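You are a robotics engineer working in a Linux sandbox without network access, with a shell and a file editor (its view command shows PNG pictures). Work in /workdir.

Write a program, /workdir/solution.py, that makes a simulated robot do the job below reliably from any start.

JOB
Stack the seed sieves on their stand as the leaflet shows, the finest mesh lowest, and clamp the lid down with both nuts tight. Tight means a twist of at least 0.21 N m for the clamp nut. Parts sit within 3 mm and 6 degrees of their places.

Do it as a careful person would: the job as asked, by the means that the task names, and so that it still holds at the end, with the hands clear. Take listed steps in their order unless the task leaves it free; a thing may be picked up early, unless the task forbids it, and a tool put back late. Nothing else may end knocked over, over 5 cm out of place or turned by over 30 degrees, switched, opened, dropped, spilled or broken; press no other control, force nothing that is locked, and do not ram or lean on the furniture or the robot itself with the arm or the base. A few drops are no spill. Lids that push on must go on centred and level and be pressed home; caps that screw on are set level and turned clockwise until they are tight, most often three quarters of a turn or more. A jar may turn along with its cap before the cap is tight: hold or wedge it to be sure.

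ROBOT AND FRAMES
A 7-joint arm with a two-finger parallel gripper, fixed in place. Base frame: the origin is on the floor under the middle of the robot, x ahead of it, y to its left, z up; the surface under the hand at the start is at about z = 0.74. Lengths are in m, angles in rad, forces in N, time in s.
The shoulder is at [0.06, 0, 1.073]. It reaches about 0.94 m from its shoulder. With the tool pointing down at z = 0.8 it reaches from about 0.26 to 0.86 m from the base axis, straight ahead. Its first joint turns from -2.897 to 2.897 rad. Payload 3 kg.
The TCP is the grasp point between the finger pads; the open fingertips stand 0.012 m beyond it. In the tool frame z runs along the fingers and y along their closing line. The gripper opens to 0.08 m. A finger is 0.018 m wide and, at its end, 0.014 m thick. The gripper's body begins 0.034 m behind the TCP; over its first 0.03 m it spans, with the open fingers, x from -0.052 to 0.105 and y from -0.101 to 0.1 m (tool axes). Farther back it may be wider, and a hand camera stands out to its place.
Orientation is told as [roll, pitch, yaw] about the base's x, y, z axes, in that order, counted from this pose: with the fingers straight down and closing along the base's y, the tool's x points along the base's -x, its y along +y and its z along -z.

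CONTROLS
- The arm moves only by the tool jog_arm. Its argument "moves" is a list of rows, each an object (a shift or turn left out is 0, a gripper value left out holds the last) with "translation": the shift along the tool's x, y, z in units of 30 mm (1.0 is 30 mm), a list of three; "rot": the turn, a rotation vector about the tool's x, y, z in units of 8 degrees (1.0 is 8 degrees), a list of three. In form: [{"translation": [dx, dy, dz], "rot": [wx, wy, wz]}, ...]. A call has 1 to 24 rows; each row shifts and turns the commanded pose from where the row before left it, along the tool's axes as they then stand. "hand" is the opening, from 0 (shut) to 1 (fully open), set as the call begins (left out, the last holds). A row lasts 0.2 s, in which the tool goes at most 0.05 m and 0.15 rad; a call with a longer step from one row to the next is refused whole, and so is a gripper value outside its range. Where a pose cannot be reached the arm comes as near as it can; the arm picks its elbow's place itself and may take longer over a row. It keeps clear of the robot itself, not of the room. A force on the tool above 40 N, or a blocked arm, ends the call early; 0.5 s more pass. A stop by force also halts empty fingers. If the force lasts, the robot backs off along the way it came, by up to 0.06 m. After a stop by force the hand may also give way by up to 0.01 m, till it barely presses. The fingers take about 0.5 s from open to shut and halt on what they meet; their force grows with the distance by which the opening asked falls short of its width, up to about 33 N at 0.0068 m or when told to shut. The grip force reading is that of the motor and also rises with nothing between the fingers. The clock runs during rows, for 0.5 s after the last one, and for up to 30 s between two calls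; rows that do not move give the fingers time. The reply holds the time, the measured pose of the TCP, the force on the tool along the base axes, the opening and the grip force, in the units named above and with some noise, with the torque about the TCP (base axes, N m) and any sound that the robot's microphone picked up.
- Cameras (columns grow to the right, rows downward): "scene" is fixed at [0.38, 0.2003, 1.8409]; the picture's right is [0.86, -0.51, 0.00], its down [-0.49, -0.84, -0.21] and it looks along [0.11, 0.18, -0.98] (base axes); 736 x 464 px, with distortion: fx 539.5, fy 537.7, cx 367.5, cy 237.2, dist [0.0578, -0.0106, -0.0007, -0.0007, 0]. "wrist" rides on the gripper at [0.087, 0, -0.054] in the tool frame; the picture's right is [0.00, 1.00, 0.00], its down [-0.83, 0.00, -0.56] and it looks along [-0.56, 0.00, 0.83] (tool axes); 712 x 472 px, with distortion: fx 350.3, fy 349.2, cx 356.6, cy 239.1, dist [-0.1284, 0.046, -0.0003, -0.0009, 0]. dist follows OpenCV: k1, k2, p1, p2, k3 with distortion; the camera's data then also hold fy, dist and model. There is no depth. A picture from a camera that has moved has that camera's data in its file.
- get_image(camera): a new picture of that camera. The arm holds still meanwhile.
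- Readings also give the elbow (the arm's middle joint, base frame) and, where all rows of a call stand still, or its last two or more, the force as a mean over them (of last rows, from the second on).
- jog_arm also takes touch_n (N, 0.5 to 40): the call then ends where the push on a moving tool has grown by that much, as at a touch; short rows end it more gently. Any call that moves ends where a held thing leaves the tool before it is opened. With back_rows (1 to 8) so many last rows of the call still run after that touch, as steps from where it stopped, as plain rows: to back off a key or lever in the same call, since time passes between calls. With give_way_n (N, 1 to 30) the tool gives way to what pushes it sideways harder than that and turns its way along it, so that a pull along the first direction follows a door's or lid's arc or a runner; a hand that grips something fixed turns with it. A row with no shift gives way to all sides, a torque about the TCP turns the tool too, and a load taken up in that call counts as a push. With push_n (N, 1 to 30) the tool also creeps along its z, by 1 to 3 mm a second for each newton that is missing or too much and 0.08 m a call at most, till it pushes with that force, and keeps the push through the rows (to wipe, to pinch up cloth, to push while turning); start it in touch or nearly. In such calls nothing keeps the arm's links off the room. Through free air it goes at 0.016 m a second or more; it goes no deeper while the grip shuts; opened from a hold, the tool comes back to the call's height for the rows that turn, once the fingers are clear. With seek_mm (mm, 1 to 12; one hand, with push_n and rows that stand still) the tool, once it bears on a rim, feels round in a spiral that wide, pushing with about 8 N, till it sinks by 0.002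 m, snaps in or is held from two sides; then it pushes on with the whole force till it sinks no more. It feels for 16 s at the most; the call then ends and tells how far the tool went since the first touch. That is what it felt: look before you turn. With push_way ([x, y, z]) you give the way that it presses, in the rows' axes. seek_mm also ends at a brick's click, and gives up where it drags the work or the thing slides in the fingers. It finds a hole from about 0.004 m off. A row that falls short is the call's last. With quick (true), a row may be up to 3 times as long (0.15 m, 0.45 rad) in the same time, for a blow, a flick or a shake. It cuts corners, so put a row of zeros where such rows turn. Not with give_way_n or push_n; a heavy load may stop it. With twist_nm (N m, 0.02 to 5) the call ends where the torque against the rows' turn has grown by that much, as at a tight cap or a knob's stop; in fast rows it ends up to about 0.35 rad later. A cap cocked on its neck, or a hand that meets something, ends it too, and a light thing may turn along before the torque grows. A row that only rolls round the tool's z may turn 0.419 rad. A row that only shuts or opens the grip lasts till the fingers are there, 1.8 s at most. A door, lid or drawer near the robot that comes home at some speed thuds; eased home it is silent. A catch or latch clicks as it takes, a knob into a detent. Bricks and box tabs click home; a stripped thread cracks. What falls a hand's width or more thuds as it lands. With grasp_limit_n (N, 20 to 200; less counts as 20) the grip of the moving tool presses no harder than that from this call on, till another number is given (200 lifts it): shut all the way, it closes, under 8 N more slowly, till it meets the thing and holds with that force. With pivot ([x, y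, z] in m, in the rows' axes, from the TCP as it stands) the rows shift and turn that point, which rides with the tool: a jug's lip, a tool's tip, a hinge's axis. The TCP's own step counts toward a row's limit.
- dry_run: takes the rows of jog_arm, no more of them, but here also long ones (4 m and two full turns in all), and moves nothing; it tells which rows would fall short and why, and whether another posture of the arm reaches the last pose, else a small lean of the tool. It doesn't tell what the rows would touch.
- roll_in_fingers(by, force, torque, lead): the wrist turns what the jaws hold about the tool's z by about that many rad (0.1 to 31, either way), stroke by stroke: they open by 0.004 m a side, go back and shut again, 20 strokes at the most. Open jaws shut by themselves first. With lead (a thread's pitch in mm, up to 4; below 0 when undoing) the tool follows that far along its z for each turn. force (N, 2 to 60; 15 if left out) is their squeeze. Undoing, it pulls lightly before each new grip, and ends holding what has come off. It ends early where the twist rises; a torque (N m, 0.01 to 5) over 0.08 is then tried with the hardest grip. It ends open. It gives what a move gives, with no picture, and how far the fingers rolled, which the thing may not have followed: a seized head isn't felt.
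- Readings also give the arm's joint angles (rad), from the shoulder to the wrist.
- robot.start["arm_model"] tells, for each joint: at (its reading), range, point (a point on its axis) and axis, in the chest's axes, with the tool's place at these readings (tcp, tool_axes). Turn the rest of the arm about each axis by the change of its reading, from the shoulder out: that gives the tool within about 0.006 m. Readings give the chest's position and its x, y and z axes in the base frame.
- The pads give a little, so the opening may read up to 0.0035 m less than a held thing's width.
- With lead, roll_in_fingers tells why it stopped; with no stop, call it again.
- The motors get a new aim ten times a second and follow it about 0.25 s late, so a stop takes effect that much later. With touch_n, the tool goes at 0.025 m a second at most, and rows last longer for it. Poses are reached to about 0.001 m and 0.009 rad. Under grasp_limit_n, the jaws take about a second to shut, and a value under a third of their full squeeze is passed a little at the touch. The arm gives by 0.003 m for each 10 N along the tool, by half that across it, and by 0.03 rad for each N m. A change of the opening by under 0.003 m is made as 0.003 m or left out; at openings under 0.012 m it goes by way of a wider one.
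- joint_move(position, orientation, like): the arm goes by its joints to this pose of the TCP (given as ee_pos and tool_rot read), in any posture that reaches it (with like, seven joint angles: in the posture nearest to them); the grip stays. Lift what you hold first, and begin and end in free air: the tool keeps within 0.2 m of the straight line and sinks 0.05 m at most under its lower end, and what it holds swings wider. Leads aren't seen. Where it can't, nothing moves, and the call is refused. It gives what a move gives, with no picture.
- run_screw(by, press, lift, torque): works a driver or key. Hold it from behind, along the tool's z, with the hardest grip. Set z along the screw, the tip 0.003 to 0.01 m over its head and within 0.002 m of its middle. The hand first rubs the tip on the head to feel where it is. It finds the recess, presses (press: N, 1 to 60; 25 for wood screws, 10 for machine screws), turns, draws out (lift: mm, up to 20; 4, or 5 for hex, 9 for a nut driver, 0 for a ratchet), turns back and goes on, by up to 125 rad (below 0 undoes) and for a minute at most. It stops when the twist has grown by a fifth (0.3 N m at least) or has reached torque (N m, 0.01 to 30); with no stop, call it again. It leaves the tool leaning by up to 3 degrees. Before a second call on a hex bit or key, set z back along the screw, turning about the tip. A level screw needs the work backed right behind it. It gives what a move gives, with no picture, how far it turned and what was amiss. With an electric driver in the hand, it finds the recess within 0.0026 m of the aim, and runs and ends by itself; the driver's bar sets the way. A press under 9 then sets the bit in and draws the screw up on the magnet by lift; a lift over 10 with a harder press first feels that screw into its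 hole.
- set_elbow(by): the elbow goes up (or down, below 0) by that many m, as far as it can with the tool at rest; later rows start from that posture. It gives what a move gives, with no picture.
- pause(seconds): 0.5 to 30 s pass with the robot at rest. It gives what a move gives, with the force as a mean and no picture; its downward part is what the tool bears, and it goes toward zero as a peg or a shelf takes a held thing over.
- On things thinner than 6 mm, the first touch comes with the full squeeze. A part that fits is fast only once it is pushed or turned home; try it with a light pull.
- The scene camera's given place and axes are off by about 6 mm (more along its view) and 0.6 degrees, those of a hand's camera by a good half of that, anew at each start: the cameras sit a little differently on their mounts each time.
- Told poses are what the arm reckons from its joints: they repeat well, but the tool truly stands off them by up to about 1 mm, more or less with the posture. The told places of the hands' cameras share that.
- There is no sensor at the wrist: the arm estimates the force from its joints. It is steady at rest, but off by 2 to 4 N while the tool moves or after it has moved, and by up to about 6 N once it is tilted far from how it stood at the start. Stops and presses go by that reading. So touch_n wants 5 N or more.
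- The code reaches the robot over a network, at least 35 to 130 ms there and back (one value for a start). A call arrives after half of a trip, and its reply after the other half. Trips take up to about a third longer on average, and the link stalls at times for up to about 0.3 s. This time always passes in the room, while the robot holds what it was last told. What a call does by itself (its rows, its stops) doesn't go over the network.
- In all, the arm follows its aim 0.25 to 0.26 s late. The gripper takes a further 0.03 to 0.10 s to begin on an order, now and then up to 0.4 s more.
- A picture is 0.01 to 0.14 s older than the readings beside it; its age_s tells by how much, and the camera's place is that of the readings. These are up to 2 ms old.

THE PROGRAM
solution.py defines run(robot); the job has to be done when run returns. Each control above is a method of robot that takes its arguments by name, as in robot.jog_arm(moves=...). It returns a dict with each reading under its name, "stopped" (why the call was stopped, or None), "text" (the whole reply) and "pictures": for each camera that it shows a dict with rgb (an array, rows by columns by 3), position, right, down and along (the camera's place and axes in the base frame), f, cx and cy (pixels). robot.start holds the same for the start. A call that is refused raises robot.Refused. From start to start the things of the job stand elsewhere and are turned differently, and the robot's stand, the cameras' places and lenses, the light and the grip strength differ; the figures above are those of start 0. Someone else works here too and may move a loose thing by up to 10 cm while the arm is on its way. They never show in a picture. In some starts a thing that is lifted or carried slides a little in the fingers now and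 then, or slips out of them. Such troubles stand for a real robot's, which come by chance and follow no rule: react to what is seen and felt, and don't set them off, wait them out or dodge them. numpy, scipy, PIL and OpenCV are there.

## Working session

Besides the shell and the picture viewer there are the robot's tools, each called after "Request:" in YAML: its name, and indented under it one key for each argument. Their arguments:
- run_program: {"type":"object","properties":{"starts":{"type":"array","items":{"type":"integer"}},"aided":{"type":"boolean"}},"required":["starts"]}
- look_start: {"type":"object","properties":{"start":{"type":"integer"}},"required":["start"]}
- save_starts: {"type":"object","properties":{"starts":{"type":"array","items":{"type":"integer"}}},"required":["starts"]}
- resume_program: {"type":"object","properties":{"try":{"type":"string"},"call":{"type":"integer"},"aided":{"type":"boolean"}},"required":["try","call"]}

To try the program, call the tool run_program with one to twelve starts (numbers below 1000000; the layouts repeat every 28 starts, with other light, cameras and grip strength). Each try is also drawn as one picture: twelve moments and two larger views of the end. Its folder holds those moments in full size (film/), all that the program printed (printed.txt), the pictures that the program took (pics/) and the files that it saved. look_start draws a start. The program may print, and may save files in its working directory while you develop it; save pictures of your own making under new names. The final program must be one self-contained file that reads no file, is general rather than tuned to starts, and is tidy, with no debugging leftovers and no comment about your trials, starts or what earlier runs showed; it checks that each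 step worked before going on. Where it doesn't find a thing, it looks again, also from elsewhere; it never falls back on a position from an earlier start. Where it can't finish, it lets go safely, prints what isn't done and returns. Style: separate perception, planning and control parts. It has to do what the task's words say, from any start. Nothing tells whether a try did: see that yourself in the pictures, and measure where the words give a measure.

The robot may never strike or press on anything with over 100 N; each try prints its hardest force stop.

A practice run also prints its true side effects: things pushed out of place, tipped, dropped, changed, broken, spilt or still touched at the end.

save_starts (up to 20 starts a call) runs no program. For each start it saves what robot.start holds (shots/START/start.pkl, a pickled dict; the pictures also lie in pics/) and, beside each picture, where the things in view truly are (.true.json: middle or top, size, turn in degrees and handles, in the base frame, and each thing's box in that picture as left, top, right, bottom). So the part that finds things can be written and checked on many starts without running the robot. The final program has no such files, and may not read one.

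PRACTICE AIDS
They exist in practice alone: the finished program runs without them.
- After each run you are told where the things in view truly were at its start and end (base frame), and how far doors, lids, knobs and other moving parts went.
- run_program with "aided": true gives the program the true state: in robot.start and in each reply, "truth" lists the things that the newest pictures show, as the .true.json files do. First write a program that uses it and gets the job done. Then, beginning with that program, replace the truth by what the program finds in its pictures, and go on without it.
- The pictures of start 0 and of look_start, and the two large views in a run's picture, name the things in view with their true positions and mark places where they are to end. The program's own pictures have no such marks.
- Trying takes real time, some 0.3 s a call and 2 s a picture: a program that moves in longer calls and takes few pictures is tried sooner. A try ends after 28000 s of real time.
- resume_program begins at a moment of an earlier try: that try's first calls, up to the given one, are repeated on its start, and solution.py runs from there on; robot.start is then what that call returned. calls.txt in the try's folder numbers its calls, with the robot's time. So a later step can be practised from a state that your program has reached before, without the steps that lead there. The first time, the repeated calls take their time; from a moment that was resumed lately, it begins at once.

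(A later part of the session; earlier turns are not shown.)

```bash
cd /workdir && cat mk.sh && wc -l src/* dev/dbg.py dev/rl.py dev/lib.py dev/ed.py && cat src/a_geometry.py src/b_shapes.py
```

```text
#!/bin/bash
# mk.sh [final | experiment file]
cd /workdir
if [ "$1" = final ]; then cat src/*.py > solution.py; else cat src/*.py dev/dbg.py $1 > solution.py; fi
python3 -m py_compile solution.py && wc -l solution.py
  118 src/a_geometry.py
  246 src/b_shapes.py
  178 src/c_view.py
   55 src/d_calib.py
  236 src/e_detect.py
  246 src/f_plan.py
  258 src/g_control.py
   79 dev/dbg.py
   29 dev/rl.py
   59 dev/lib.py
    7 dev/ed.py
 1511 total
"""Stack the seed sieves on their stand, finest mesh lowest, and clamp the lid down.

Lengths are in metres, angles in radians, forces in newtons.  The file has five parts:
geometry, the shapes of the things, perception, planning and control.
"""
from contextlib import suppress
from copy import copy
from dataclasses import dataclass, replace
from functools import cached_property
from itertools import combinations, product

import cv2
import numpy as np
from scipy.optimize import least_squares
from scipy.spatial.transform import Rotation

# ======================================================================================
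# Geometry
# ======================================================================================

UP = np.array([0.0, 0.0, 1.0])
TOOL_DOWN = np.diag([-1.0, 1.0, -1.0])
SHOULDER = np.array([0.06, 0.0, 1.073])


def turn(vector):
    """Rotation matrix (or matrices) of a rotation vector (or vectors)."""
    return Rotation.from_rotvec(vector).as_matrix()


def turn_vector(matrix):
    return Rotation.from_matrix(matrix).as_rotvec()


def heading(angle):
    """Level unit vector at this angle from the base's x."""
    return np.array([np.cos(angle), np.sin(angle), 0.0])


def bearing(point):
    """The direction in which a point lies from the robot's shoulder."""
    return np.arctan2(point[1] - SHOULDER[1], point[0] - SHOULDER[0])


def distance_out(points):
    return length((points - SHOULDER)[..., :2])


def grid_round(centre, radius, step):
    """Points of a level grid within a circle."""
    ticks = np.arange(-np.floor(radius / step), radius / step + 1e-9) * step
    offsets = np.stack(np.meshgrid(ticks, ticks, [0.0]), -1).reshape(-1, 3)
    return centre + offsets[length(offsets) <= radius + 1e-9]


def wrap(angle, middle=0.0, period=2 * np.pi):
    """The same angle, within half a period of `middle`."""
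    return (angle - middle + period / 2) % period - period / 2 + middle


def length(vectors):
    return np.linalg.norm(vectors, axis=-1)


def unit(vectors):
    return vectors / np.maximum(length(vectors), 1e-12)[..., None]


def swing(start, end):
    """Rotation vector of the shortest turn from one unit vector to another."""
    axis = np.cross(start, end)
    return unit(axis) * np.arctan2(length(axis), start @ end)


class Pose:
    """A rigid frame: origin `p`, axes in the columns of `R`."""

    def __init__(self, p=(0, 0, 0), R=np.eye(3)):
        self.p, self.R = np.array(p, float), np.array(R, float)

    def __matmul__(self, other):
        return Pose(self.out(other.p), self.R @ other.R)

    def inverse(self):
        return Pose(-self.p @ self.R, self.R.T)

    def out(self, points):
        return np.asarray(points) @ self.R.T + self.p

    def into(self, points):
        return (np.asarray(points) - self.p) @ self.R

    def shifted(self, by):
        return Pose(self.p + by, self.R)

    def at_height(self, z):
        return Pose([*self.p[:2], z], self.R)

    def towards(self, other, share):
        return Pose(self.p + share * (other.p - self.p), self.R @ turn(share * turn_vector(self.R.T @ other.R)))

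    def apart(self, other):
        """One figure for how far two poses differ: a radian counts as 0.1 m."""
        return length(other.p - self.p) + 0.1 * length(turn_vector(self.R.T @ other.R))

    @property
    def yaw(self):
        return np.arctan2(self.R[1, 0], self.R[0, 0])

    @property
    def tilt(self):
        return np.arccos(np.clip(self.R[2, 2], -1, 1))


def upright(point, yaw=0.0):
    return Pose(point, turn(UP * yaw))


# ======================================================================================
# Shapes of the things
# ======================================================================================

def line(start, end, count):
    """Edge samples along a straight line: rows of a point and the edge's direction."""
    start, span = np.array(start, float), np.subtract(end, start)
    steps = (np.arange(count)[:, None] + 0.5) / count
    return np.hstack([start + steps * span, np.tile(unit(span), (count, 1))])


def circle(centre, radius, z):
    """Edge samples round a level circle."""
    angle = np.linspace(0, 2 * np.pi, int(20 + 1800 * radius), endpoint=False)
    cos, sin, zero = np.cos(angle), np.sin(angle), 0 * angle
    return np.column_stack([centre[0] + radius * cos, centre[1] + radius * sin, zero + z, -sin, cos, zero])


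class Prism:
    """An upright solid, round (`radius`) or oblong (`half`), with holes given as (x, radius).

    The upper edges of a `rounded` one show only where they are part of its outline.
    """

    SKIN = 0.0001

    def __init__(self, bottom, top, radius=None, half=None, at=(0, 0), holes=(), blind=False, rounded=False):
        self.bottom, self.top, self.radius, self.rounded = bottom, top, radius, rounded
        self.hole_ends = (top,) if blind else (bottom, top)
        self.at = np.array(at, float)
        self.half = np.array(half or (radius, radius))
        self.holes = [(self.at + (x, 0), bore) for x, bore in holes]

    def moved(self, x, z):
        other = copy(self)
        other.bottom, other.top, other.at = self.bottom + z, self.top + z, self.at + (x, 0)
        other.hole_ends = tuple(end + z for end in self.hole_ends)
        other.holes = [(centre + (x, 0), bore) for centre, bore in self.holes]
        return other

    def border(self, grown):
        """Points round the top face, so far outside its edge."""
        return self.outline(self.top, grown)[:, :3]

    def outline(self, z, grown=0.0):
        if self.radius:
            return circle(self.at, self.radius + grown, z)
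        corners = self.at + (self.half + grown) * [(1, 1), (-1, 1), (-1, -1), (1, -1)]
        return np.vstack([line([*a, z], [*b, z], int(np.clip(length(b - a) / 0.004, 2, 50)))
                          for a, b in zip(corners, np.roll(corners, -1, 0))])

    def edges(self, eye):
        level = np.vstack([self.outline(self.bottom), self.outline(self.top)]
                          + [circle(*hole, z) * (1, 1, 1, -1, -1, 1) for hole in self.holes for z in self.hole_ends])
        crease = (level[:, 2] > self.top - self.SKIN) & (np.cross(eye - level[:, :3], level[:, 3:])[:, 2] > 0)
        parts = [level[~crease] if self.rounded else level]
        away = eye[:2] - self.at
        count = int((self.top - self.bottom) / 0.003)
        if self.radius and count and length(away) > self.radius:
            for side in (-1, 1):
                angle = np.arctan2(away[1], away[0]) + side * np.arccos(self.radius / length(away))
                foot = self.at + self.radius * heading(angle)[:2]
                parts.append(line([*foot, self.bottom], [*foot, self.top], count))
        return np.vstack(parts)

    def hides(self, eye, points):
        """Which of the points does this solid screen from the eye?"""
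        rays = eye - points + 1e-12
        low = (np.r_[self.at - self.half, self.bottom] + self.SKIN - points) / rays
        high = (np.r_[self.at + self.half, self.top] - self.SKIN - points) / rays
        enter, leave = np.minimum(low, high).max(1).clip(0, None), np.maximum(low, high).min(1).clip(None, 1)
        flat, way = points[:, :2], rays[:, :2]
        if self.radius:
            speed = (way ** 2).sum(1)
            nearest = ((self.at - flat) * way).sum(1) / speed
            miss = length(flat + nearest[:, None] * way - self.at)
            chord = np.sqrt(((self.radius - self.SKIN) ** 2 - miss ** 2).clip(0, None) / speed)
            enter, leave = np.maximum(enter, nearest - chord), np.minimum(leave, nearest + chord)
        hidden = enter < leave
        for centre, bore in self.holes:
            hidden &= np.maximum(*(length(flat + t[:, None] * way - centre) for t in (enter, leave))) > bore + self.SKIN
        return hidden

    def distance(self, points):
        """How far the points are from this solid; below zero within it."""
        flat = points[:, :2] - self.at
        beside = length(flat) - self.radius if self.radius else abs(flat) - self.half
        beyond = np.column_stack([beside, np.maximum(self.bottom - points[:, 2], points[:, 2] - self.top)])
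        return length(beyond.clip(0, None)) + beyond.max(1).clip(None, 0)

    def surface(self):
        levels = np.linspace(self.bottom, self.top, 2 + int((self.top - self.bottom) / 0.015))
        return np.vstack([self.outline(z)[::3 if self.radius else 1, :3] for z in levels])


class Wire:
    """Straight edges that hide nothing, given as pairs of ends."""

    def __init__(self, *segments):
        self.samples = np.vstack([line(*segment, 20) for segment in segments])

    def edges(self, eye):
        return self.samples

    def hides(self, eye, points):
        return np.zeros(len(points), bool)


class Card(Wire):
    """A card that leans back, from its foot at y = `foot` to its top at y = `crest`."""

    def __init__(self, half_width, foot, crest, height):
        self.corner = np.array([-half_width, foot, 0.005])
        across, upward = np.array([2 * half_width, 0, 0]), np.array([0, crest - foot, height - 0.005])
        self.axes = np.array([across, upward, unit(np.cross(across, upward))])
        corners = self.corner + [(0, 0, 0), (1, 0, 0), (1, 1, 0), (0, 1, 0)] @ self.axes
        super().__init__(*zip(corners, np.roll(corners, -1, 0)))

    def hides(self, eye, points):
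        eye, points = ((x - self.corner) @ np.linalg.inv(self.axes) for x in (eye, points))
        meet = points + (points[:, 2:] / (points[:, 2:] - eye[2] + 1e-12)) * (eye - points)
        return (points[:, 2] < -0.001) & (eye[2] > 0) & (abs(meet[:, :2] - 0.5) < 0.51).all(1)

    def border(self, grown):
        return self.samples[:, :3] + grown * np.cross(self.samples[:, 3:], self.axes[2])

    def surface(self):
        return self.corner + list(product(np.linspace(0, 1, 18), np.linspace(0, 1, 13), [0])) @ self.axes


@dataclass(frozen=True, eq=False)
class Kind:
    """A sort of thing.  Its origin is the middle of its underside; it is known by its first solid."""
    name: str
    solids: tuple
    colour: tuple = None   # in a picture that is balanced on the table's wood
    grip: float = 0.0      # width of the place by which it is held
    patch: tuple = None    # radius and height of a ring on which a round thing shows its colour

    @cached_property
    def surface(self):
        return np.vstack([solid.surface() for solid in self.solids])

    @cached_property
    def bounds(self):
        return self.surface.min(0), self.surface.max(0)

    @property
    def height(self):
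        return self.bounds[1][2]

    @cached_property
    def radius(self):
        return length(self.surface[:, :2]).max()


@dataclass(eq=False)
class Body:
    kind: Kind
    pose: Pose
    match: float = 0.0     # how well its edges agree with the pictures, up to 1

    def hides(self, eye, points):
        eye, points = self.pose.into(eye), self.pose.into(points)
        return np.any([solid.hides(eye, points) for solid in self.kind.solids], 0)

    def gap(self, points, enough=0.05):
        """The distance to the nearest of the points, up to `enough`."""
        local = self.pose.into(points)
        low, high = self.kind.bounds
        local = local[((local > low - enough) & (local < high + enough)).all(1)]
        return min(solid.distance(local).min(initial=enough) for solid in self.kind.solids)

    def covers(self, point):
        """Is the point within its outline, seen from above?"""
        solid, local = self.kind.solids[0], self.pose.into(point)[:2]
        return length(local) < solid.radius if solid.radius else (abs(local) < solid.half).all()

    @property
    def middle(self):
        return self.pose.out(UP * self.kind.height / 2)

    @property
    def surface(self):
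        return self.pose.out(self.kind.surface)


TABLE_Z = 0.740
WOOD = (165, 143, 112)
TRAY_HALF, TRAY_FLOOR, TRAY_RIM, RISER_TOP = (0.165, 0.120), 0.005, 0.009, 0.013
POST_X, SHOULDER_Z, STUD_TOP = 0.066, 0.187, 0.213
BASE_TOP, STACK_PITCH, WALL_RADIUS = 0.016, 0.024, 0.0365


def sieve_kind(name, colour):
    wall = Prism(0.0063, 0.0299, 0.0379, holes=[(0, 0.0355)], blind=True, rounded=True)
    return Kind(name, (wall, Prism(0, 0.007, 0.0317)), colour, 0.0036, (WALL_RADIUS, 0.025))


def tray_kind(name, fittings=()):
    x, y = TRAY_HALF
    floor = Prism(0, TRAY_FLOOR, half=(x - 0.006, y - 0.006))
    rims = [Prism(0, TRAY_RIM, half=(x, 0.003), at=(0, side * (y - 0.003))) for side in (-1, 1)]
    rims += [Prism(0, TRAY_RIM, half=(0.003, y), at=(side * (x - 0.003), 0)) for side in (-1, 1)]
    return Kind(name, (floor, *rims, *fittings), (111, 113, 115))


STAND = Kind('stand', (
    Prism(0.003, 0.014, half=(0.0798, 0.0548)),
    Prism(BASE_TOP, 0.022, 0.0399, holes=[(0, 0.0348)]),
    *(Prism(BASE_TOP, SHOULDER_Z, 0.0069, at=(x, 0)) for x in (-POST_X, POST_X)),
    *(Prism(SHOULDER_Z, 0.2122, 0.00385, at=(x, 0)) for x in (-POST_X, POST_X))), (57, 67, 64))
# In the leaflet's order: the pan, then the meshes from the finest to the coarsest.
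SIEVES = (sieve_kind('catch pan', (101, 100, 101)),
          sieve_kind('blue sieve', (38, 55, 92)),
          sieve_kind('green sieve', (42, 75, 50)),
          sieve_kind('yellow sieve', (140, 119, 49)),
          sieve_kind('orange sieve', (132, 73, 35)),
          sieve_kind('red sieve', (101, 38, 34)))
LID = Kind('lid', (Prism(0.0064, 0.0087, 0.0375, rounded=True), Prism(0, 0.0064, 0.033), Prism(0.0107, 0.0263, 0.0108)),
           (42, 41, 41), 0.021, (0.006, 0.024))
BAR = Kind('clamp bar', (Prism(0, 0.010, half=(0.0809, 0.0119), holes=[(-POST_X, 0.0047), (POST_X, 0.0047)]),),
           (52, 52, 54), 0.0235)
WASHER = Kind('washer', (Prism(0, 0.002, 0.011, holes=[(0, 0.0042)]),), (120, 113, 106), 0.021, (0.0075, 0.002))
NUT = Kind('nut', (Prism(0.003, 0.015, 0.014, holes=[(0, 0.004)], blind=True),), (40, 38, 36), 0.0262, (0.009, 0.013))
LEAFLET = Kind('leaflet', (Card(0.21, -0.097, 0.052, 0.265),), (175, 171, 166))
SIEVE_TRAY = tray_kind('sieve tray')
PARTS_TRAY = tray_kind('parts tray', (
    *(Prism(TRAY_FLOOR, RISER_TOP, half=(0.004, 0.020), at=(x, -0.075)) for x in (0.0, 0.1)),
    *(Prism(TRAY_FLOOR, RISER_TOP, half=(0.0035, 0.015), at=(x, 0.005)) for x in (0.06, 0.12)),
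    *(Prism(TRAY_FLOOR, RISER_TOP, 0.003, at=(x, 0.075)) for x in (0.06, 0.12))))
PADS = Kind('edges of the open finger pads', tuple(Wire(*np.array([
    [(8.93, 42.0, 8.95), (8.93, 47.0, 8.95)], [(8.93, 49.21, 6.9), (8.93, 49.26, -4.3)],
    [(6.9, 47.88, -6.32), (-5.8, 47.88, -6.32)], [(-7.85, 41.0, -6.32), (-7.85, 47.0, -6.32)],
]) * (1, side, 1) / 1000) for side in (-1, 1)))


def fingers(opening):
    """The two fingers in the tool frame, as far as they screen the camera."""
    solids = []
    for side in (-1, 1):
        solids += [Prism(-0.008, 0.0128, half=(0.0098, 0.0078), at=(0, side * (opening / 2 + 0.0072))),
                   Prism(-0.045, -0.005, half=(0.012, 0.013), at=(0, side * (opening / 2 + 0.019)))]
    return Kind('fingers', tuple(solids))
```

```bash
cd /workdir && cat src/c_view.py src/d_calib.py
```

```text
# ======================================================================================
# Perception
# ======================================================================================

TOLD_MOUNT = Pose([0.08546, 0.00006, -0.05339], Rotation.from_euler('xyz', [-34.23, -0.02, 89.98], degrees=True).as_matrix())


def sample(image, pixels, how=cv2.INTER_LINEAR):
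    """The image's values at these (column, row) places; zero outside it."""
    grid = np.nan_to_num(pixels).clip(-9, 9999).astype(np.float32)
    count = grid.size // 2
    rows = np.pad(grid.reshape(-1, 2), ((0, 1024 - count % 1024), (0, 0))).reshape(-1, 1024, 2)
    values = cv2.remap(image, rows, None, how).reshape((-1,) + image.shape[2:])
    return values[:count].reshape(grid.shape[:-1] + image.shape[2:])


class Camera:
    """What calibration finds out about the wrist camera: its true mount and its colour gains."""

    def __init__(self):
        self.mount = TOLD_MOUNT
        self.gains = np.ones(3, np.float32)


class View:
    """One wrist picture, freed of distortion, with the tool's pose at that time and what of the hand is in the way."""

    PAD = np.array([40, 24])

    def __init__(self, picture, camera, opening):
        rgb = np.asarray(picture['rgb'], np.float32)
        lens = np.array([[picture['f'], 0, picture['cx']], [0, picture.get('fy', picture['f']), picture['cy']], [0, 0, 1]])
        padded = lens.copy()
        padded[:2, 2] += self.PAD
        size = tuple(int(n) for n in rgb.shape[1::-1] + 2 * self.PAD)
        maps = cv2.initUndistortRectifyMap(lens, np.array(picture.get('dist', np.zeros(5))), None, padded, size, cv2.CV_32FC1)
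        self.image = cv2.remap(rgb, *maps, cv2.INTER_CUBIC, borderMode=cv2.BORDER_REPLICATE)
        self.inside = cv2.remap(np.pad(np.ones(np.subtract(rgb.shape[:2], 6), np.float32), 3), *maps, cv2.INTER_NEAREST)
        self.focal, self.centre = padded.diagonal()[:2], padded[:2, 2]
        axes = np.column_stack([picture['right'], picture['down'], picture['along']])
        self.tool = Pose(picture['position'], turn(turn_vector(axes))) @ TOLD_MOUNT.inverse()
        self.camera = camera
        self.hand = [Body(fingers(opening), self.tool)]

    @property
    def eye(self):
        return self.tool @ self.camera.mount

    def project(self, points):
        local = self.eye.into(points)
        return local[..., :2] / local[..., 2:].clip(1e-3, None) * self.focal + self.centre

    def rays(self, pixels):
        flat = (np.asarray(pixels) - self.centre) / self.focal
        return unit(np.concatenate([flat, np.ones_like(flat[..., :1])], -1)) @ self.eye.R.T

    def sees(self, points, screens=()):
        """Which points are in the picture and not behind one of the bodies in `screens`?"""
        seen, eye = sample(self.inside, self.project(points)) > 0.99, self.eye.p
        for body in screens:
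            seen &= ~body.hides(eye, points)
        return seen

    def colours(self, points):
        return sample(self.smooth, self.project(points)) * self.camera.gains

    def edge_pixels(self, points, directions):
        """Where edge samples fall in the picture, and the edges' normals there."""
        pixels = self.project(points)
        along = unit(self.project(points + 1e-4 * directions) - pixels)
        return pixels, along[..., ::-1] * (-1, 1)

    @cached_property
    def smooth(self):
        return cv2.GaussianBlur(self.image, (0, 0), 0.7)

    @cached_property
    def edge_field(self):
        """For each pixel, cosine and sine of twice the edge normal's angle, times the edge's clarity."""
        soft = cv2.GaussianBlur(self.image, (0, 0), 0.9)
        gx, gy = (cv2.Sobel(soft, cv2.CV_32F, *order, scale=1 / 8) for order in ((1, 0), (0, 1)))
        field = np.dstack([(gx * gx - gy * gy).mean(2), (2 * gx * gy).mean(2)])
        slope = np.sqrt(length(field))
        crest = slope / (cv2.dilate(slope, np.ones((3, 3))) + 1e-6)
        clarity = crest * slope / (slope + 1.0 + 0.015 * soft.mean(2)) * self.inside
        return (unit(field) * clarity[..., None]).astype(np.float32)

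    def agreement(self, pixels, normals):
        """From -1 to 1: is there an edge with this normal at this pixel?"""
        field = sample(self.edge_field, pixels)
        nx, ny = normals[..., 0], normals[..., 1]
        return field[..., 0] * (nx * nx - ny * ny) + field[..., 1] * 2 * nx * ny

    def nearest_edges(self, pixels, normals, reach):
        """The picture's own edge within `reach` pixels along each normal, and a weight for it."""
        steps = np.arange(-reach - 0.75, reach + 0.8, 0.25)
        across = pixels[:, None] + steps[:, None] * normals[:, None]
        along = normals[:, None, ::-1] * (-1, 1)
        profile = np.mean([sample(self.smooth, across + k * along, cv2.INTER_CUBIC) for k in (-1.5, 0, 1.5)], 0)
        slope = length(profile[:, 4:] - profile[:, :-4]) / np.sqrt(3)
        slope = cv2.GaussianBlur(slope, (5, 1), 1.2, borderType=cv2.BORDER_REPLICATE)
        left, mid, right = slope[:, :-2], slope[:, 1:-1], slope[:, 2:]
        steps = steps[3:-3]
        peaks = mid * (mid > left) * (mid >= right)
        best = np.arange(len(peaks)), (peaks / (1 + (steps / reach) ** 2)).argmax(1)
        bend = np.minimum(left[best] - 2 * mid[best] + right[best], -1e-6)
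        offset = steps[best[1]] + (0.125 * (left[best] - right[best]) / bend).clip(-0.2, 0.2)
        return pixels + offset[:, None] * normals, peaks[best] ** 2 / (peaks[best] ** 2 + 16)


def visible_edges(body, view, screens):
    """The body's edge samples, in its own frame, that this view shows."""
    eye = body.pose.into(view.eye.p)
    edges = np.vstack([solid.edges(eye) for solid in body.kind.solids])
    screens = [body, *screens] + ([] if body.kind is PADS else view.hand)
    return edges[view.sees(body.pose.out(edges[:, :3]), screens)]


def posed_edges(view, edges, p, R):
    """Pixels and normals of a body's edge samples, for one pose or a stack of poses."""
    turned = np.swapaxes(R, -1, -2)
    return view.edge_pixels(edges[:, :3] @ turned + p[..., None, :], edges[:, 3:] @ turned)


def fit(body, views, spread, screens=(), frame=None, tries=1500):
    """The body in the nearby pose at which its edges lie best on those of the pictures.

    `spread` says how far off its pose may be: three shifts and three turns, along and about the axes
    of `frame` (the base's axes through the body's middle, if left out).  A random search finds the
    right edges; least squares then puts the model on them.
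    """
    spread = np.array(spread, float)
    free = spread > 0
    frame = frame or Pose(body.middle)

    def poses(x):
        change = np.zeros(x.shape[:-1] + (6,))
        change[..., free] = x * spread[free]
        rotation = turn(change[..., 3:] @ frame.R.T)
        return frame.p + rotation @ (body.pose.p - frame.p) + change[..., :3] @ frame.R.T, rotation @ body.pose.R

    def shown(x):
        moved = Body(body.kind, Pose(*poses(x)))
        pairs = [(view, visible_edges(moved, view, screens)) for view in views]
        return [pair for pair in pairs if len(pair[1]) >= 12]

    def match(x, pairs):
        scores = [view.agreement(*posed_edges(view, edges, *poses(x))) for view, edges in pairs]
        return np.concatenate(scores, -1).mean(-1) if scores else np.zeros(x.shape[:-1])

    def misses(x, found):
        pose = Pose(*poses(x))
        return np.concatenate([((view.project(pose.out(points)) - pixels) * normals).sum(1)
                               for view, points, normals, pixels, _ in found])

    x = np.zeros(free.sum())
    random = np.random.default_rng(0)
    for scale, count in ((1, tries), (0.4, tries // 2), (0.15, tries // 4), (0.05, tries // 8)):
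        trials = np.vstack([x, x + scale * random.standard_normal((count, len(x)))])
        sparse = [(view, edges[::1 + len(edges) // 150]) for view, edges in shown(x)]
        x = trials[np.argmax(match(trials, sparse) - 0.004 * (trials ** 2).sum(1))]
    for reach in (3.0, 2.5, 2.0, 1.5, 1.5):
        found = []
        for view, edges in shown(x):
            pixels, normals = posed_edges(view, edges, *poses(x))
            found.append((view, edges[:, :3], normals, *view.nearest_edges(pixels, normals, reach)))
        if not found:
            break
        clarity = np.concatenate([entry[-1] for entry in found])
        for _ in range(3):
            miss = misses(x, found)
            slopes = np.column_stack([(misses(x + step, found) - miss) * 1e3 for step in np.eye(len(x)) / 1e3])
            weight = clarity / (1 + (3 * miss / reach) ** 2) * 400 / max(len(miss), 60)
            normal = slopes.T @ (slopes * weight[:, None]) + np.eye(len(x))
            x = x - np.linalg.solve(normal, slopes.T @ (weight * miss) + x)
    return Body(body.kind, Pose(*poses(x)), float(match(x, shown(x))))


def feature_pairs(views):
    """Pixels that look alike in two views: a list of (view, view, pixels, pixels)."""
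    sift, found, pairs = cv2.SIFT_create(contrastThreshold=0.01), [], []
    for view in views:
        grey = cv2.cvtColor(view.image * view.camera.gains, cv2.COLOR_RGB2GRAY).clip(0, 255).astype(np.uint8)
        keys, looks = sift.detectAndCompute(grey, view.inside.astype(np.uint8))
        small = [i for i, key in enumerate(keys) if key.size < 8]
        if len(small) > 10:
            found.append((view, np.array([keys[i].pt for i in small]) - 0.25, looks[small]))
    for (first, pixels_a, looks_a), (second, pixels_b, looks_b) in combinations(found, 2):
        alike = [(best.queryIdx, best.trainIdx) for best, other in cv2.BFMatcher().knnMatch(looks_a, looks_b, k=2)
                 if best.distance < 0.8 * other.distance]
        if alike and length(first.eye.p - second.eye.p) > 0.03:
            a, b = np.transpose(alike)
            pairs.append((first, second, pixels_a[a], pixels_b[b]))
    return pairs


def ray_gaps(first, second, pixels_a, pixels_b):
    """By how many pixels matching rays of two views miss each other."""
    base = unit(second.eye.p - first.eye.p)
    rays_b = second.rays(pixels_b)
    across_a, across_b = np.cross(base, first.rays(pixels_a)), np.cross(base, rays_b)
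    return first.focal[0] * (across_a * rays_b).sum(1) / np.hypot(length(across_a), length(across_b))


def calibrate(camera, views):
    """Find the camera's true mount from pictures taken with the hand open; tell whether it worked.

    The finger pads give its place, and features seen in several pictures give its turn.
    """
    still = copy(views[0])
    still.image = np.mean([view.image for view in views], 0)
    for cached in ('smooth', 'edge_field'):
        vars(still).pop(cached, None)
    pairs = feature_pairs(views)

    def settle_on_pads(spread):
        pads = fit(Body(PADS, still.tool), [still], spread, frame=still.tool, tries=6000)
        camera.mount = pads.pose.inverse() @ still.eye
        return pads.match

    def gaps(rotation, mount):
        camera.mount = Pose(R=turn(rotation)) @ mount
        misses = np.concatenate([ray_gaps(*pair) for pair in pairs] + [np.zeros(1)])
        return np.r_[misses, 50 * turn_vector(camera.mount.R @ TOLD_MOUNT.R.T)]

    camera.mount = TOLD_MOUNT
    settle_on_pads([0.004] * 3 + [0.005] * 3)
    for scale in (1.0, 0.35):
        mount = camera.mount
        gaps(least_squares(gaps, np.zeros(3), args=(mount,), loss='cauchy', f_scale=scale, x_scale=1e-3).x, mount)
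    return settle_on_pads([0.0005] * 3 + [0] * 3) > 0.5
```

```bash
cd /workdir && cat src/e_detect.py
```

```text
def tone(rgb):
    """Colour as two log ratios, which shade leaves alone, and a log brightness."""
    logs = np.log(np.clip(rgb, 0, None) + np.float32(10))
    return np.stack([logs[..., 0] - logs[..., 1], logs[..., 1] - logs[..., 2], logs.mean(-1)], -1)


def likeness(rgb, colour):
    """From 0 to 1: how like this colour these pixels are."""
    wanted = tone(colour)
    gap = tone(rgb) - wanted
    hue_gap = length(gap[..., :2]) / (0.09 + 0.25 * length(wanted[:2]))
    return np.exp(-0.5 * (hue_gap ** 2 + (gap[..., 2] / 0.35) ** 2)).astype(np.float32)


def balance(camera, views):
    """Set the colour gains so that the table's wood has its usual colour."""
    pixels = np.vstack([view.smooth[::6, ::6].reshape(-1, 3) for view in views])
    red, yellow, level = tone(pixels).T
    wood = (red > 0) & (red < 0.3) & (yellow > 0.1) & (yellow < 0.5) & (level > np.median(level) - 0.2)
    if wood.sum() > 100:
        camera.gains = (WOOD / np.median(pixels[wood], 0)).astype(np.float32)


def looks_right(body, views, screens=()):
    """Has a round thing the colours of its kind?"""
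    kind, votes = body.kind, []
    if kind.patch is None:
        return True
    radius, z = kind.patch
    for view in views:
        own, around = (body.pose.out(circle((0, 0), r, z)[:, :3]) for r in (radius, 0.026))
        own = own[view.sees(own, [*view.hand, *screens])]
        if len(own) < 12:
            continue
        colour = np.median(view.colours(own), 0)
        if kind in SIEVES:
            nearest = min(SIEVES, key=lambda other: length((tone(other.colour) - tone(colour))[:2]))
            votes.append(nearest is kind and likeness(colour, kind.colour) > 0.03)
        elif kind is WASHER:
            votes.append(likeness(colour, kind.colour) > 0.08)
        else:
            darker = np.percentile(tone(view.colours(around))[:, 2], 60) - tone(colour)[2]
            votes.append(darker > 0.3 and likeness(colour, kind.colour) > 0.02)
    return bool(votes) and np.mean(votes) >= 0.5


def best_apart(scores, places, count, apart):
    """Indices of the best scores, no two of them at places nearer than `apart`."""
    scores, chosen = scores.copy(), []
    while len(chosen) < count and len(scores) and scores.max() > 0.1:
        chosen.append(scores.argmax())
        scores[length(places - places[chosen[-1]]) < apart] = 0
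    return chosen


def thinned(points, count):
    return points[np.linspace(0, len(points), count, endpoint=False).astype(int)]


def spot_round(kind, view, places, screens):
    """Poses at which the view may show a round thing: its colour is there, and so is its rim."""
    tint = cv2.dilate(likeness(view.smooth * view.camera.gains, kind.colour), np.ones((9, 9)))
    patch = thinned(circle((0, 0), *kind.patch), 8)[:, :3]
    places = places[sample(tint, view.project(places[:, None] + patch)).mean(1) > 0.15]
    if len(places):
        places = places[view.sees(places + UP * kind.height, screens)]
    if not len(places):
        return []
    rim = thinned(kind.solids[0].outline(kind.solids[0].top), 28)
    fine = np.array(list(product(*[(-0.00225, -0.00075, 0.00075, 0.00225)] * 2, [0])))
    normals = view.edge_pixels(places[:, None] + rim[:, :3], rim[:, 3:])[1]
    scores = np.array([view.agreement(view.project(places[:, None] + (rim[:, :3] + step)), normals).mean(1) for step in fine])
    places = places + fine[scores.argmax(0)]
    return [Pose(places[i]) for i in best_apart(scores.max(0) - 0.12, places, 10, kind.radius)]


def spot_oblong(kind, views, places, yaws, screens, count=2):
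    """Poses at which the views may show a straight-sided thing: its colour fills its outline and ends there."""
    margin = np.clip(0.06 * kind.radius, 0.005, 0.012)
    ring = np.vstack([thinned(kind.solids[0].border(grown), 28) for grown in (-margin, margin)])
    tints = [likeness(view.smooth * view.camera.gains, kind.colour) * view.inside for view in views]
    if kind is not LEAFLET:
        tops = places + UP * kind.solids[0].top
        fills = [sample(cv2.dilate(tint, np.ones((int(kind.radius ** 2 * 2000),) * 2)), view.project(tops))
                 * view.sees(tops, screens) for view, tint in zip(views, tints)]
        places = places[np.max(fills, 0) > 0.55]
    if not len(places):
        return []
    scores = []
    for yaw in yaws:
        points = (places[:, None] + upright((0, 0, 0), yaw).out(ring)).astype(np.float32)
        pixels = [view.project(points) for view in views]
        seen = sum(sample(view.inside, at) for view, at in zip(views, pixels))
        shade = sum(sample(tint, at) for tint, at in zip(tints, pixels)) / seen.clip(1, None)
        scores.append(shade[:, :28].mean(1) - shade[:, 28:].mean(1))
    best = np.argmax(scores, 0)
    return [upright(places[i], yaws[best[i]]) for i in best_apart(np.max(scores, 0), places, count, kind.radius)]


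def facing_robot(pose):
    """Of a level pose and its half turn, the one whose y points away from the robot."""
    return upright(pose.p, wrap(pose.yaw, bearing(pose.p) - np.pi / 2, np.pi))


def lying_spread(kind):
    """How far a part that lies on the table may be from a first guess at its pose."""
    lean = {NUT: 0.17, WASHER: 0.0, BAR: 0.0}.get(kind, 0.02)
    return [0.0025, 0.0025, 0.001, lean, lean, 0 if kind.patch else 0.03]


def in_hand(held, view, screens):
    """The held part with its pose in the tool frame measured anew."""
    spread = [0.002, 0.0004, 0.002, 0.02, 0.08, 0.02 * (held.kind is BAR)]
    found = fit(Body(held.kind, view.tool @ held.pose), [view], spread, screens, frame=view.tool)
    return replace(found, pose=view.tool.inverse() @ found.pose)


class Scene:
    """What is known of the table: the stand with what is on it, the trays, the leaflet and the loose parts."""

    GOOD_MATCH = 0.27

    def __init__(self):
        self.stand = self.leaflet = self.stack = None
        self.trays, self.loose = [], []

    def screens(self):
        """The tall things."""
        stack = self.stack and Body(self.stack, self.stand.pose)
        return [body for body in (self.stand, stack, self.leaflet) if body]

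    def lying(self, kind):
        return [body for body in self.loose if body.kind is kind]

    def mount(self, kind, x, z):
        """Note that a part has been put on the stand."""
        solids = self.stack.solids if self.stack else ()
        self.stack = Kind('stack', solids + tuple(solid.moved(x, z) for solid in kind.solids))

    def on_ground(self, places, kind=None):
        """The places, each at the height at which a thing of this kind would lie there."""
        places = np.array(places, float, ndmin=2)
        places[:, 2] = TABLE_Z
        for tray in self.trays:
            local = tray.pose.into(places)[:, :2]
            places[(abs(local) < TRAY_HALF).all(1), 2] = TABLE_Z + TRAY_FLOOR
            overhang = {BAR: (0.05, 0), WASHER: (0.001, 0)}.get(kind)
            for riser in tray.kind.solids:
                if overhang and riser.top == RISER_TOP:
                    places[(abs(local - riser.at) < riser.half + overhang).all(1), 2] = TABLE_Z + RISER_TOP
        return places

    def find_stand(self, views):
        """Search the views for the stand; tell whether it was found."""
        places = grid_round(np.r_[SHOULDER[:2], TABLE_Z], 0.85, 0.006)
        poses = spot_oblong(STAND, views, places[distance_out(places) > 0.3], np.arange(0, np.pi, 0.09), [], 3)
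        found = [fit(Body(STAND, facing_robot(pose)), views, [0.004, 0.004, 0.002, 0, 0, 0.05], tries=4000) for pose in poses]
        best = max(found, key=lambda body: body.match, default=None)
        if best and best.match > 0.22:
            self.stand = best
        return self.stand is best and best is not None

    def refit_stand(self, views, at, screens=()):
        """Measure the stand's place anew, most exactly for its point `at`; tell whether it is still there."""
        found = fit(self.stand, views, [0.0012, 0.0012, 0.0005, 0.003, 0.003, 0.005],
                    [*self.screens()[1:], *screens], Pose(self.stand.pose.out(at)), tries=3000)
        if found.match < 0.2:
            return False
        self.stand = replace(found, pose=upright(found.pose.out(at), found.pose.yaw) @ Pose(at).inverse())
        return True

    def track_stand(self, views):
        return self.find_stand(views)

    def find_surroundings(self, views):
        """Find the leaflet behind the stand and the two trays beside it."""
        stand = self.stand.pose.at_height(TABLE_Z)
        spread = [0.005, 0.005, 0, 0, 0, 0.025]
        places = grid_round(stand.out([0, 0.33, 0]), 0.2, 0.008)
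        for pose in spot_oblong(LEAFLET, views, places, stand.yaw + np.arange(-0.45, 0.46, 0.04), [], 1):
            self.leaflet = fit(Body(LEAFLET, pose), views, spread, [self.stand])
        self.trays = []
        for kind, side in ((SIEVE_TRAY, -1), (PARTS_TRAY, 1)):
            places = grid_round(stand.out([side * 0.29, 0.03, 0]), 0.18, 0.008)
            for pose in spot_oblong(kind, views, places, stand.yaw + np.arange(-0.45, 0.46, 0.04), [], 1):
                self.trays.append(fit(Body(kind, pose), views, spread, self.screens(), tries=3000))

    def find_parts(self, kinds, views):
        """Find the loose parts, the large ones first.  A kind is listed as often as it is to be found."""
        self.loose = []
        for kind in (LID, *SIEVES[::-1], BAR, NUT, WASHER):
            if kind in kinds:
                self.loose += self.detect(kind, views, self.stand.pose.p, 0.7)[:kinds.count(kind)]

    def track_part(self, part, views):
        """Measure a loose part's pose anew; tell whether it is still there."""
        found = fit(part, views, lying_spread(part.kind), self.screens() + self.trays, tries=4000)
        there = found.match > self.GOOD_MATCH and looks_right(found, views, self.screens())
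        if there:
            part.pose, part.match = found.pose, found.match
        return there

    def in_place(self, step, views):
        place = step.place(self.stand)
        found = fit(Body(step.kind, place), views, [0.001, 0.001, 0.002, 0.03, 0.03, 0], self.screens())
        return True

    def detect(self, kind, views, near, radius):
        """The things of this kind that the views show lying within `radius` of a place, the clearest first."""
        places = grid_round(np.r_[near[:2], 0], radius, 0.006 if kind.patch else 0.004)
        places = self.on_ground(places[abs(distance_out(places) - 0.62) < 0.36], kind)
        screens = self.screens()
        if kind.patch:
            poses = [pose for view in views for pose in spot_round(kind, view, places, screens[1:])]
        else:
            poses = map(facing_robot, spot_oblong(kind, views, places, np.arange(0, np.pi, 0.06), screens))
        found = []
        for pose in poses:
            if any(length(pose.p - body.pose.p) < 0.003 for body in found) or not self.stands_free(Body(kind, pose), views):
                continue
            body = fit(Body(kind, pose), views, lying_spread(kind), screens, tries=4000 if kind is NUT else 1500)
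            if body.match > self.GOOD_MATCH and self.stands_free(body, views):
                found.append(body)
        found.sort(key=lambda body: -body.match)
        return [body for i, body in enumerate(found)
                if all(length(body.pose.p - better.pose.p) > 1.5 * kind.solids[0].half[1] for better in found[:i])]

    def stands_free(self, body, views):
        """Is a find in plain sight and of the right colours, so that it is no part of something else?"""
        rim = body.pose.out(body.kind.solids[0].border(0))
        shown = max(view.sees(rim, [*view.hand, *self.screens()]).mean() for view in views)
        larger = [other for other in (self.stand, *self.loose) if other.kind.radius > body.kind.radius + 0.005]
        inside = any(other.covers(body.pose.p) for other in larger)
        return shown > 0.6 and not inside and looks_right(body, views, self.screens())
```

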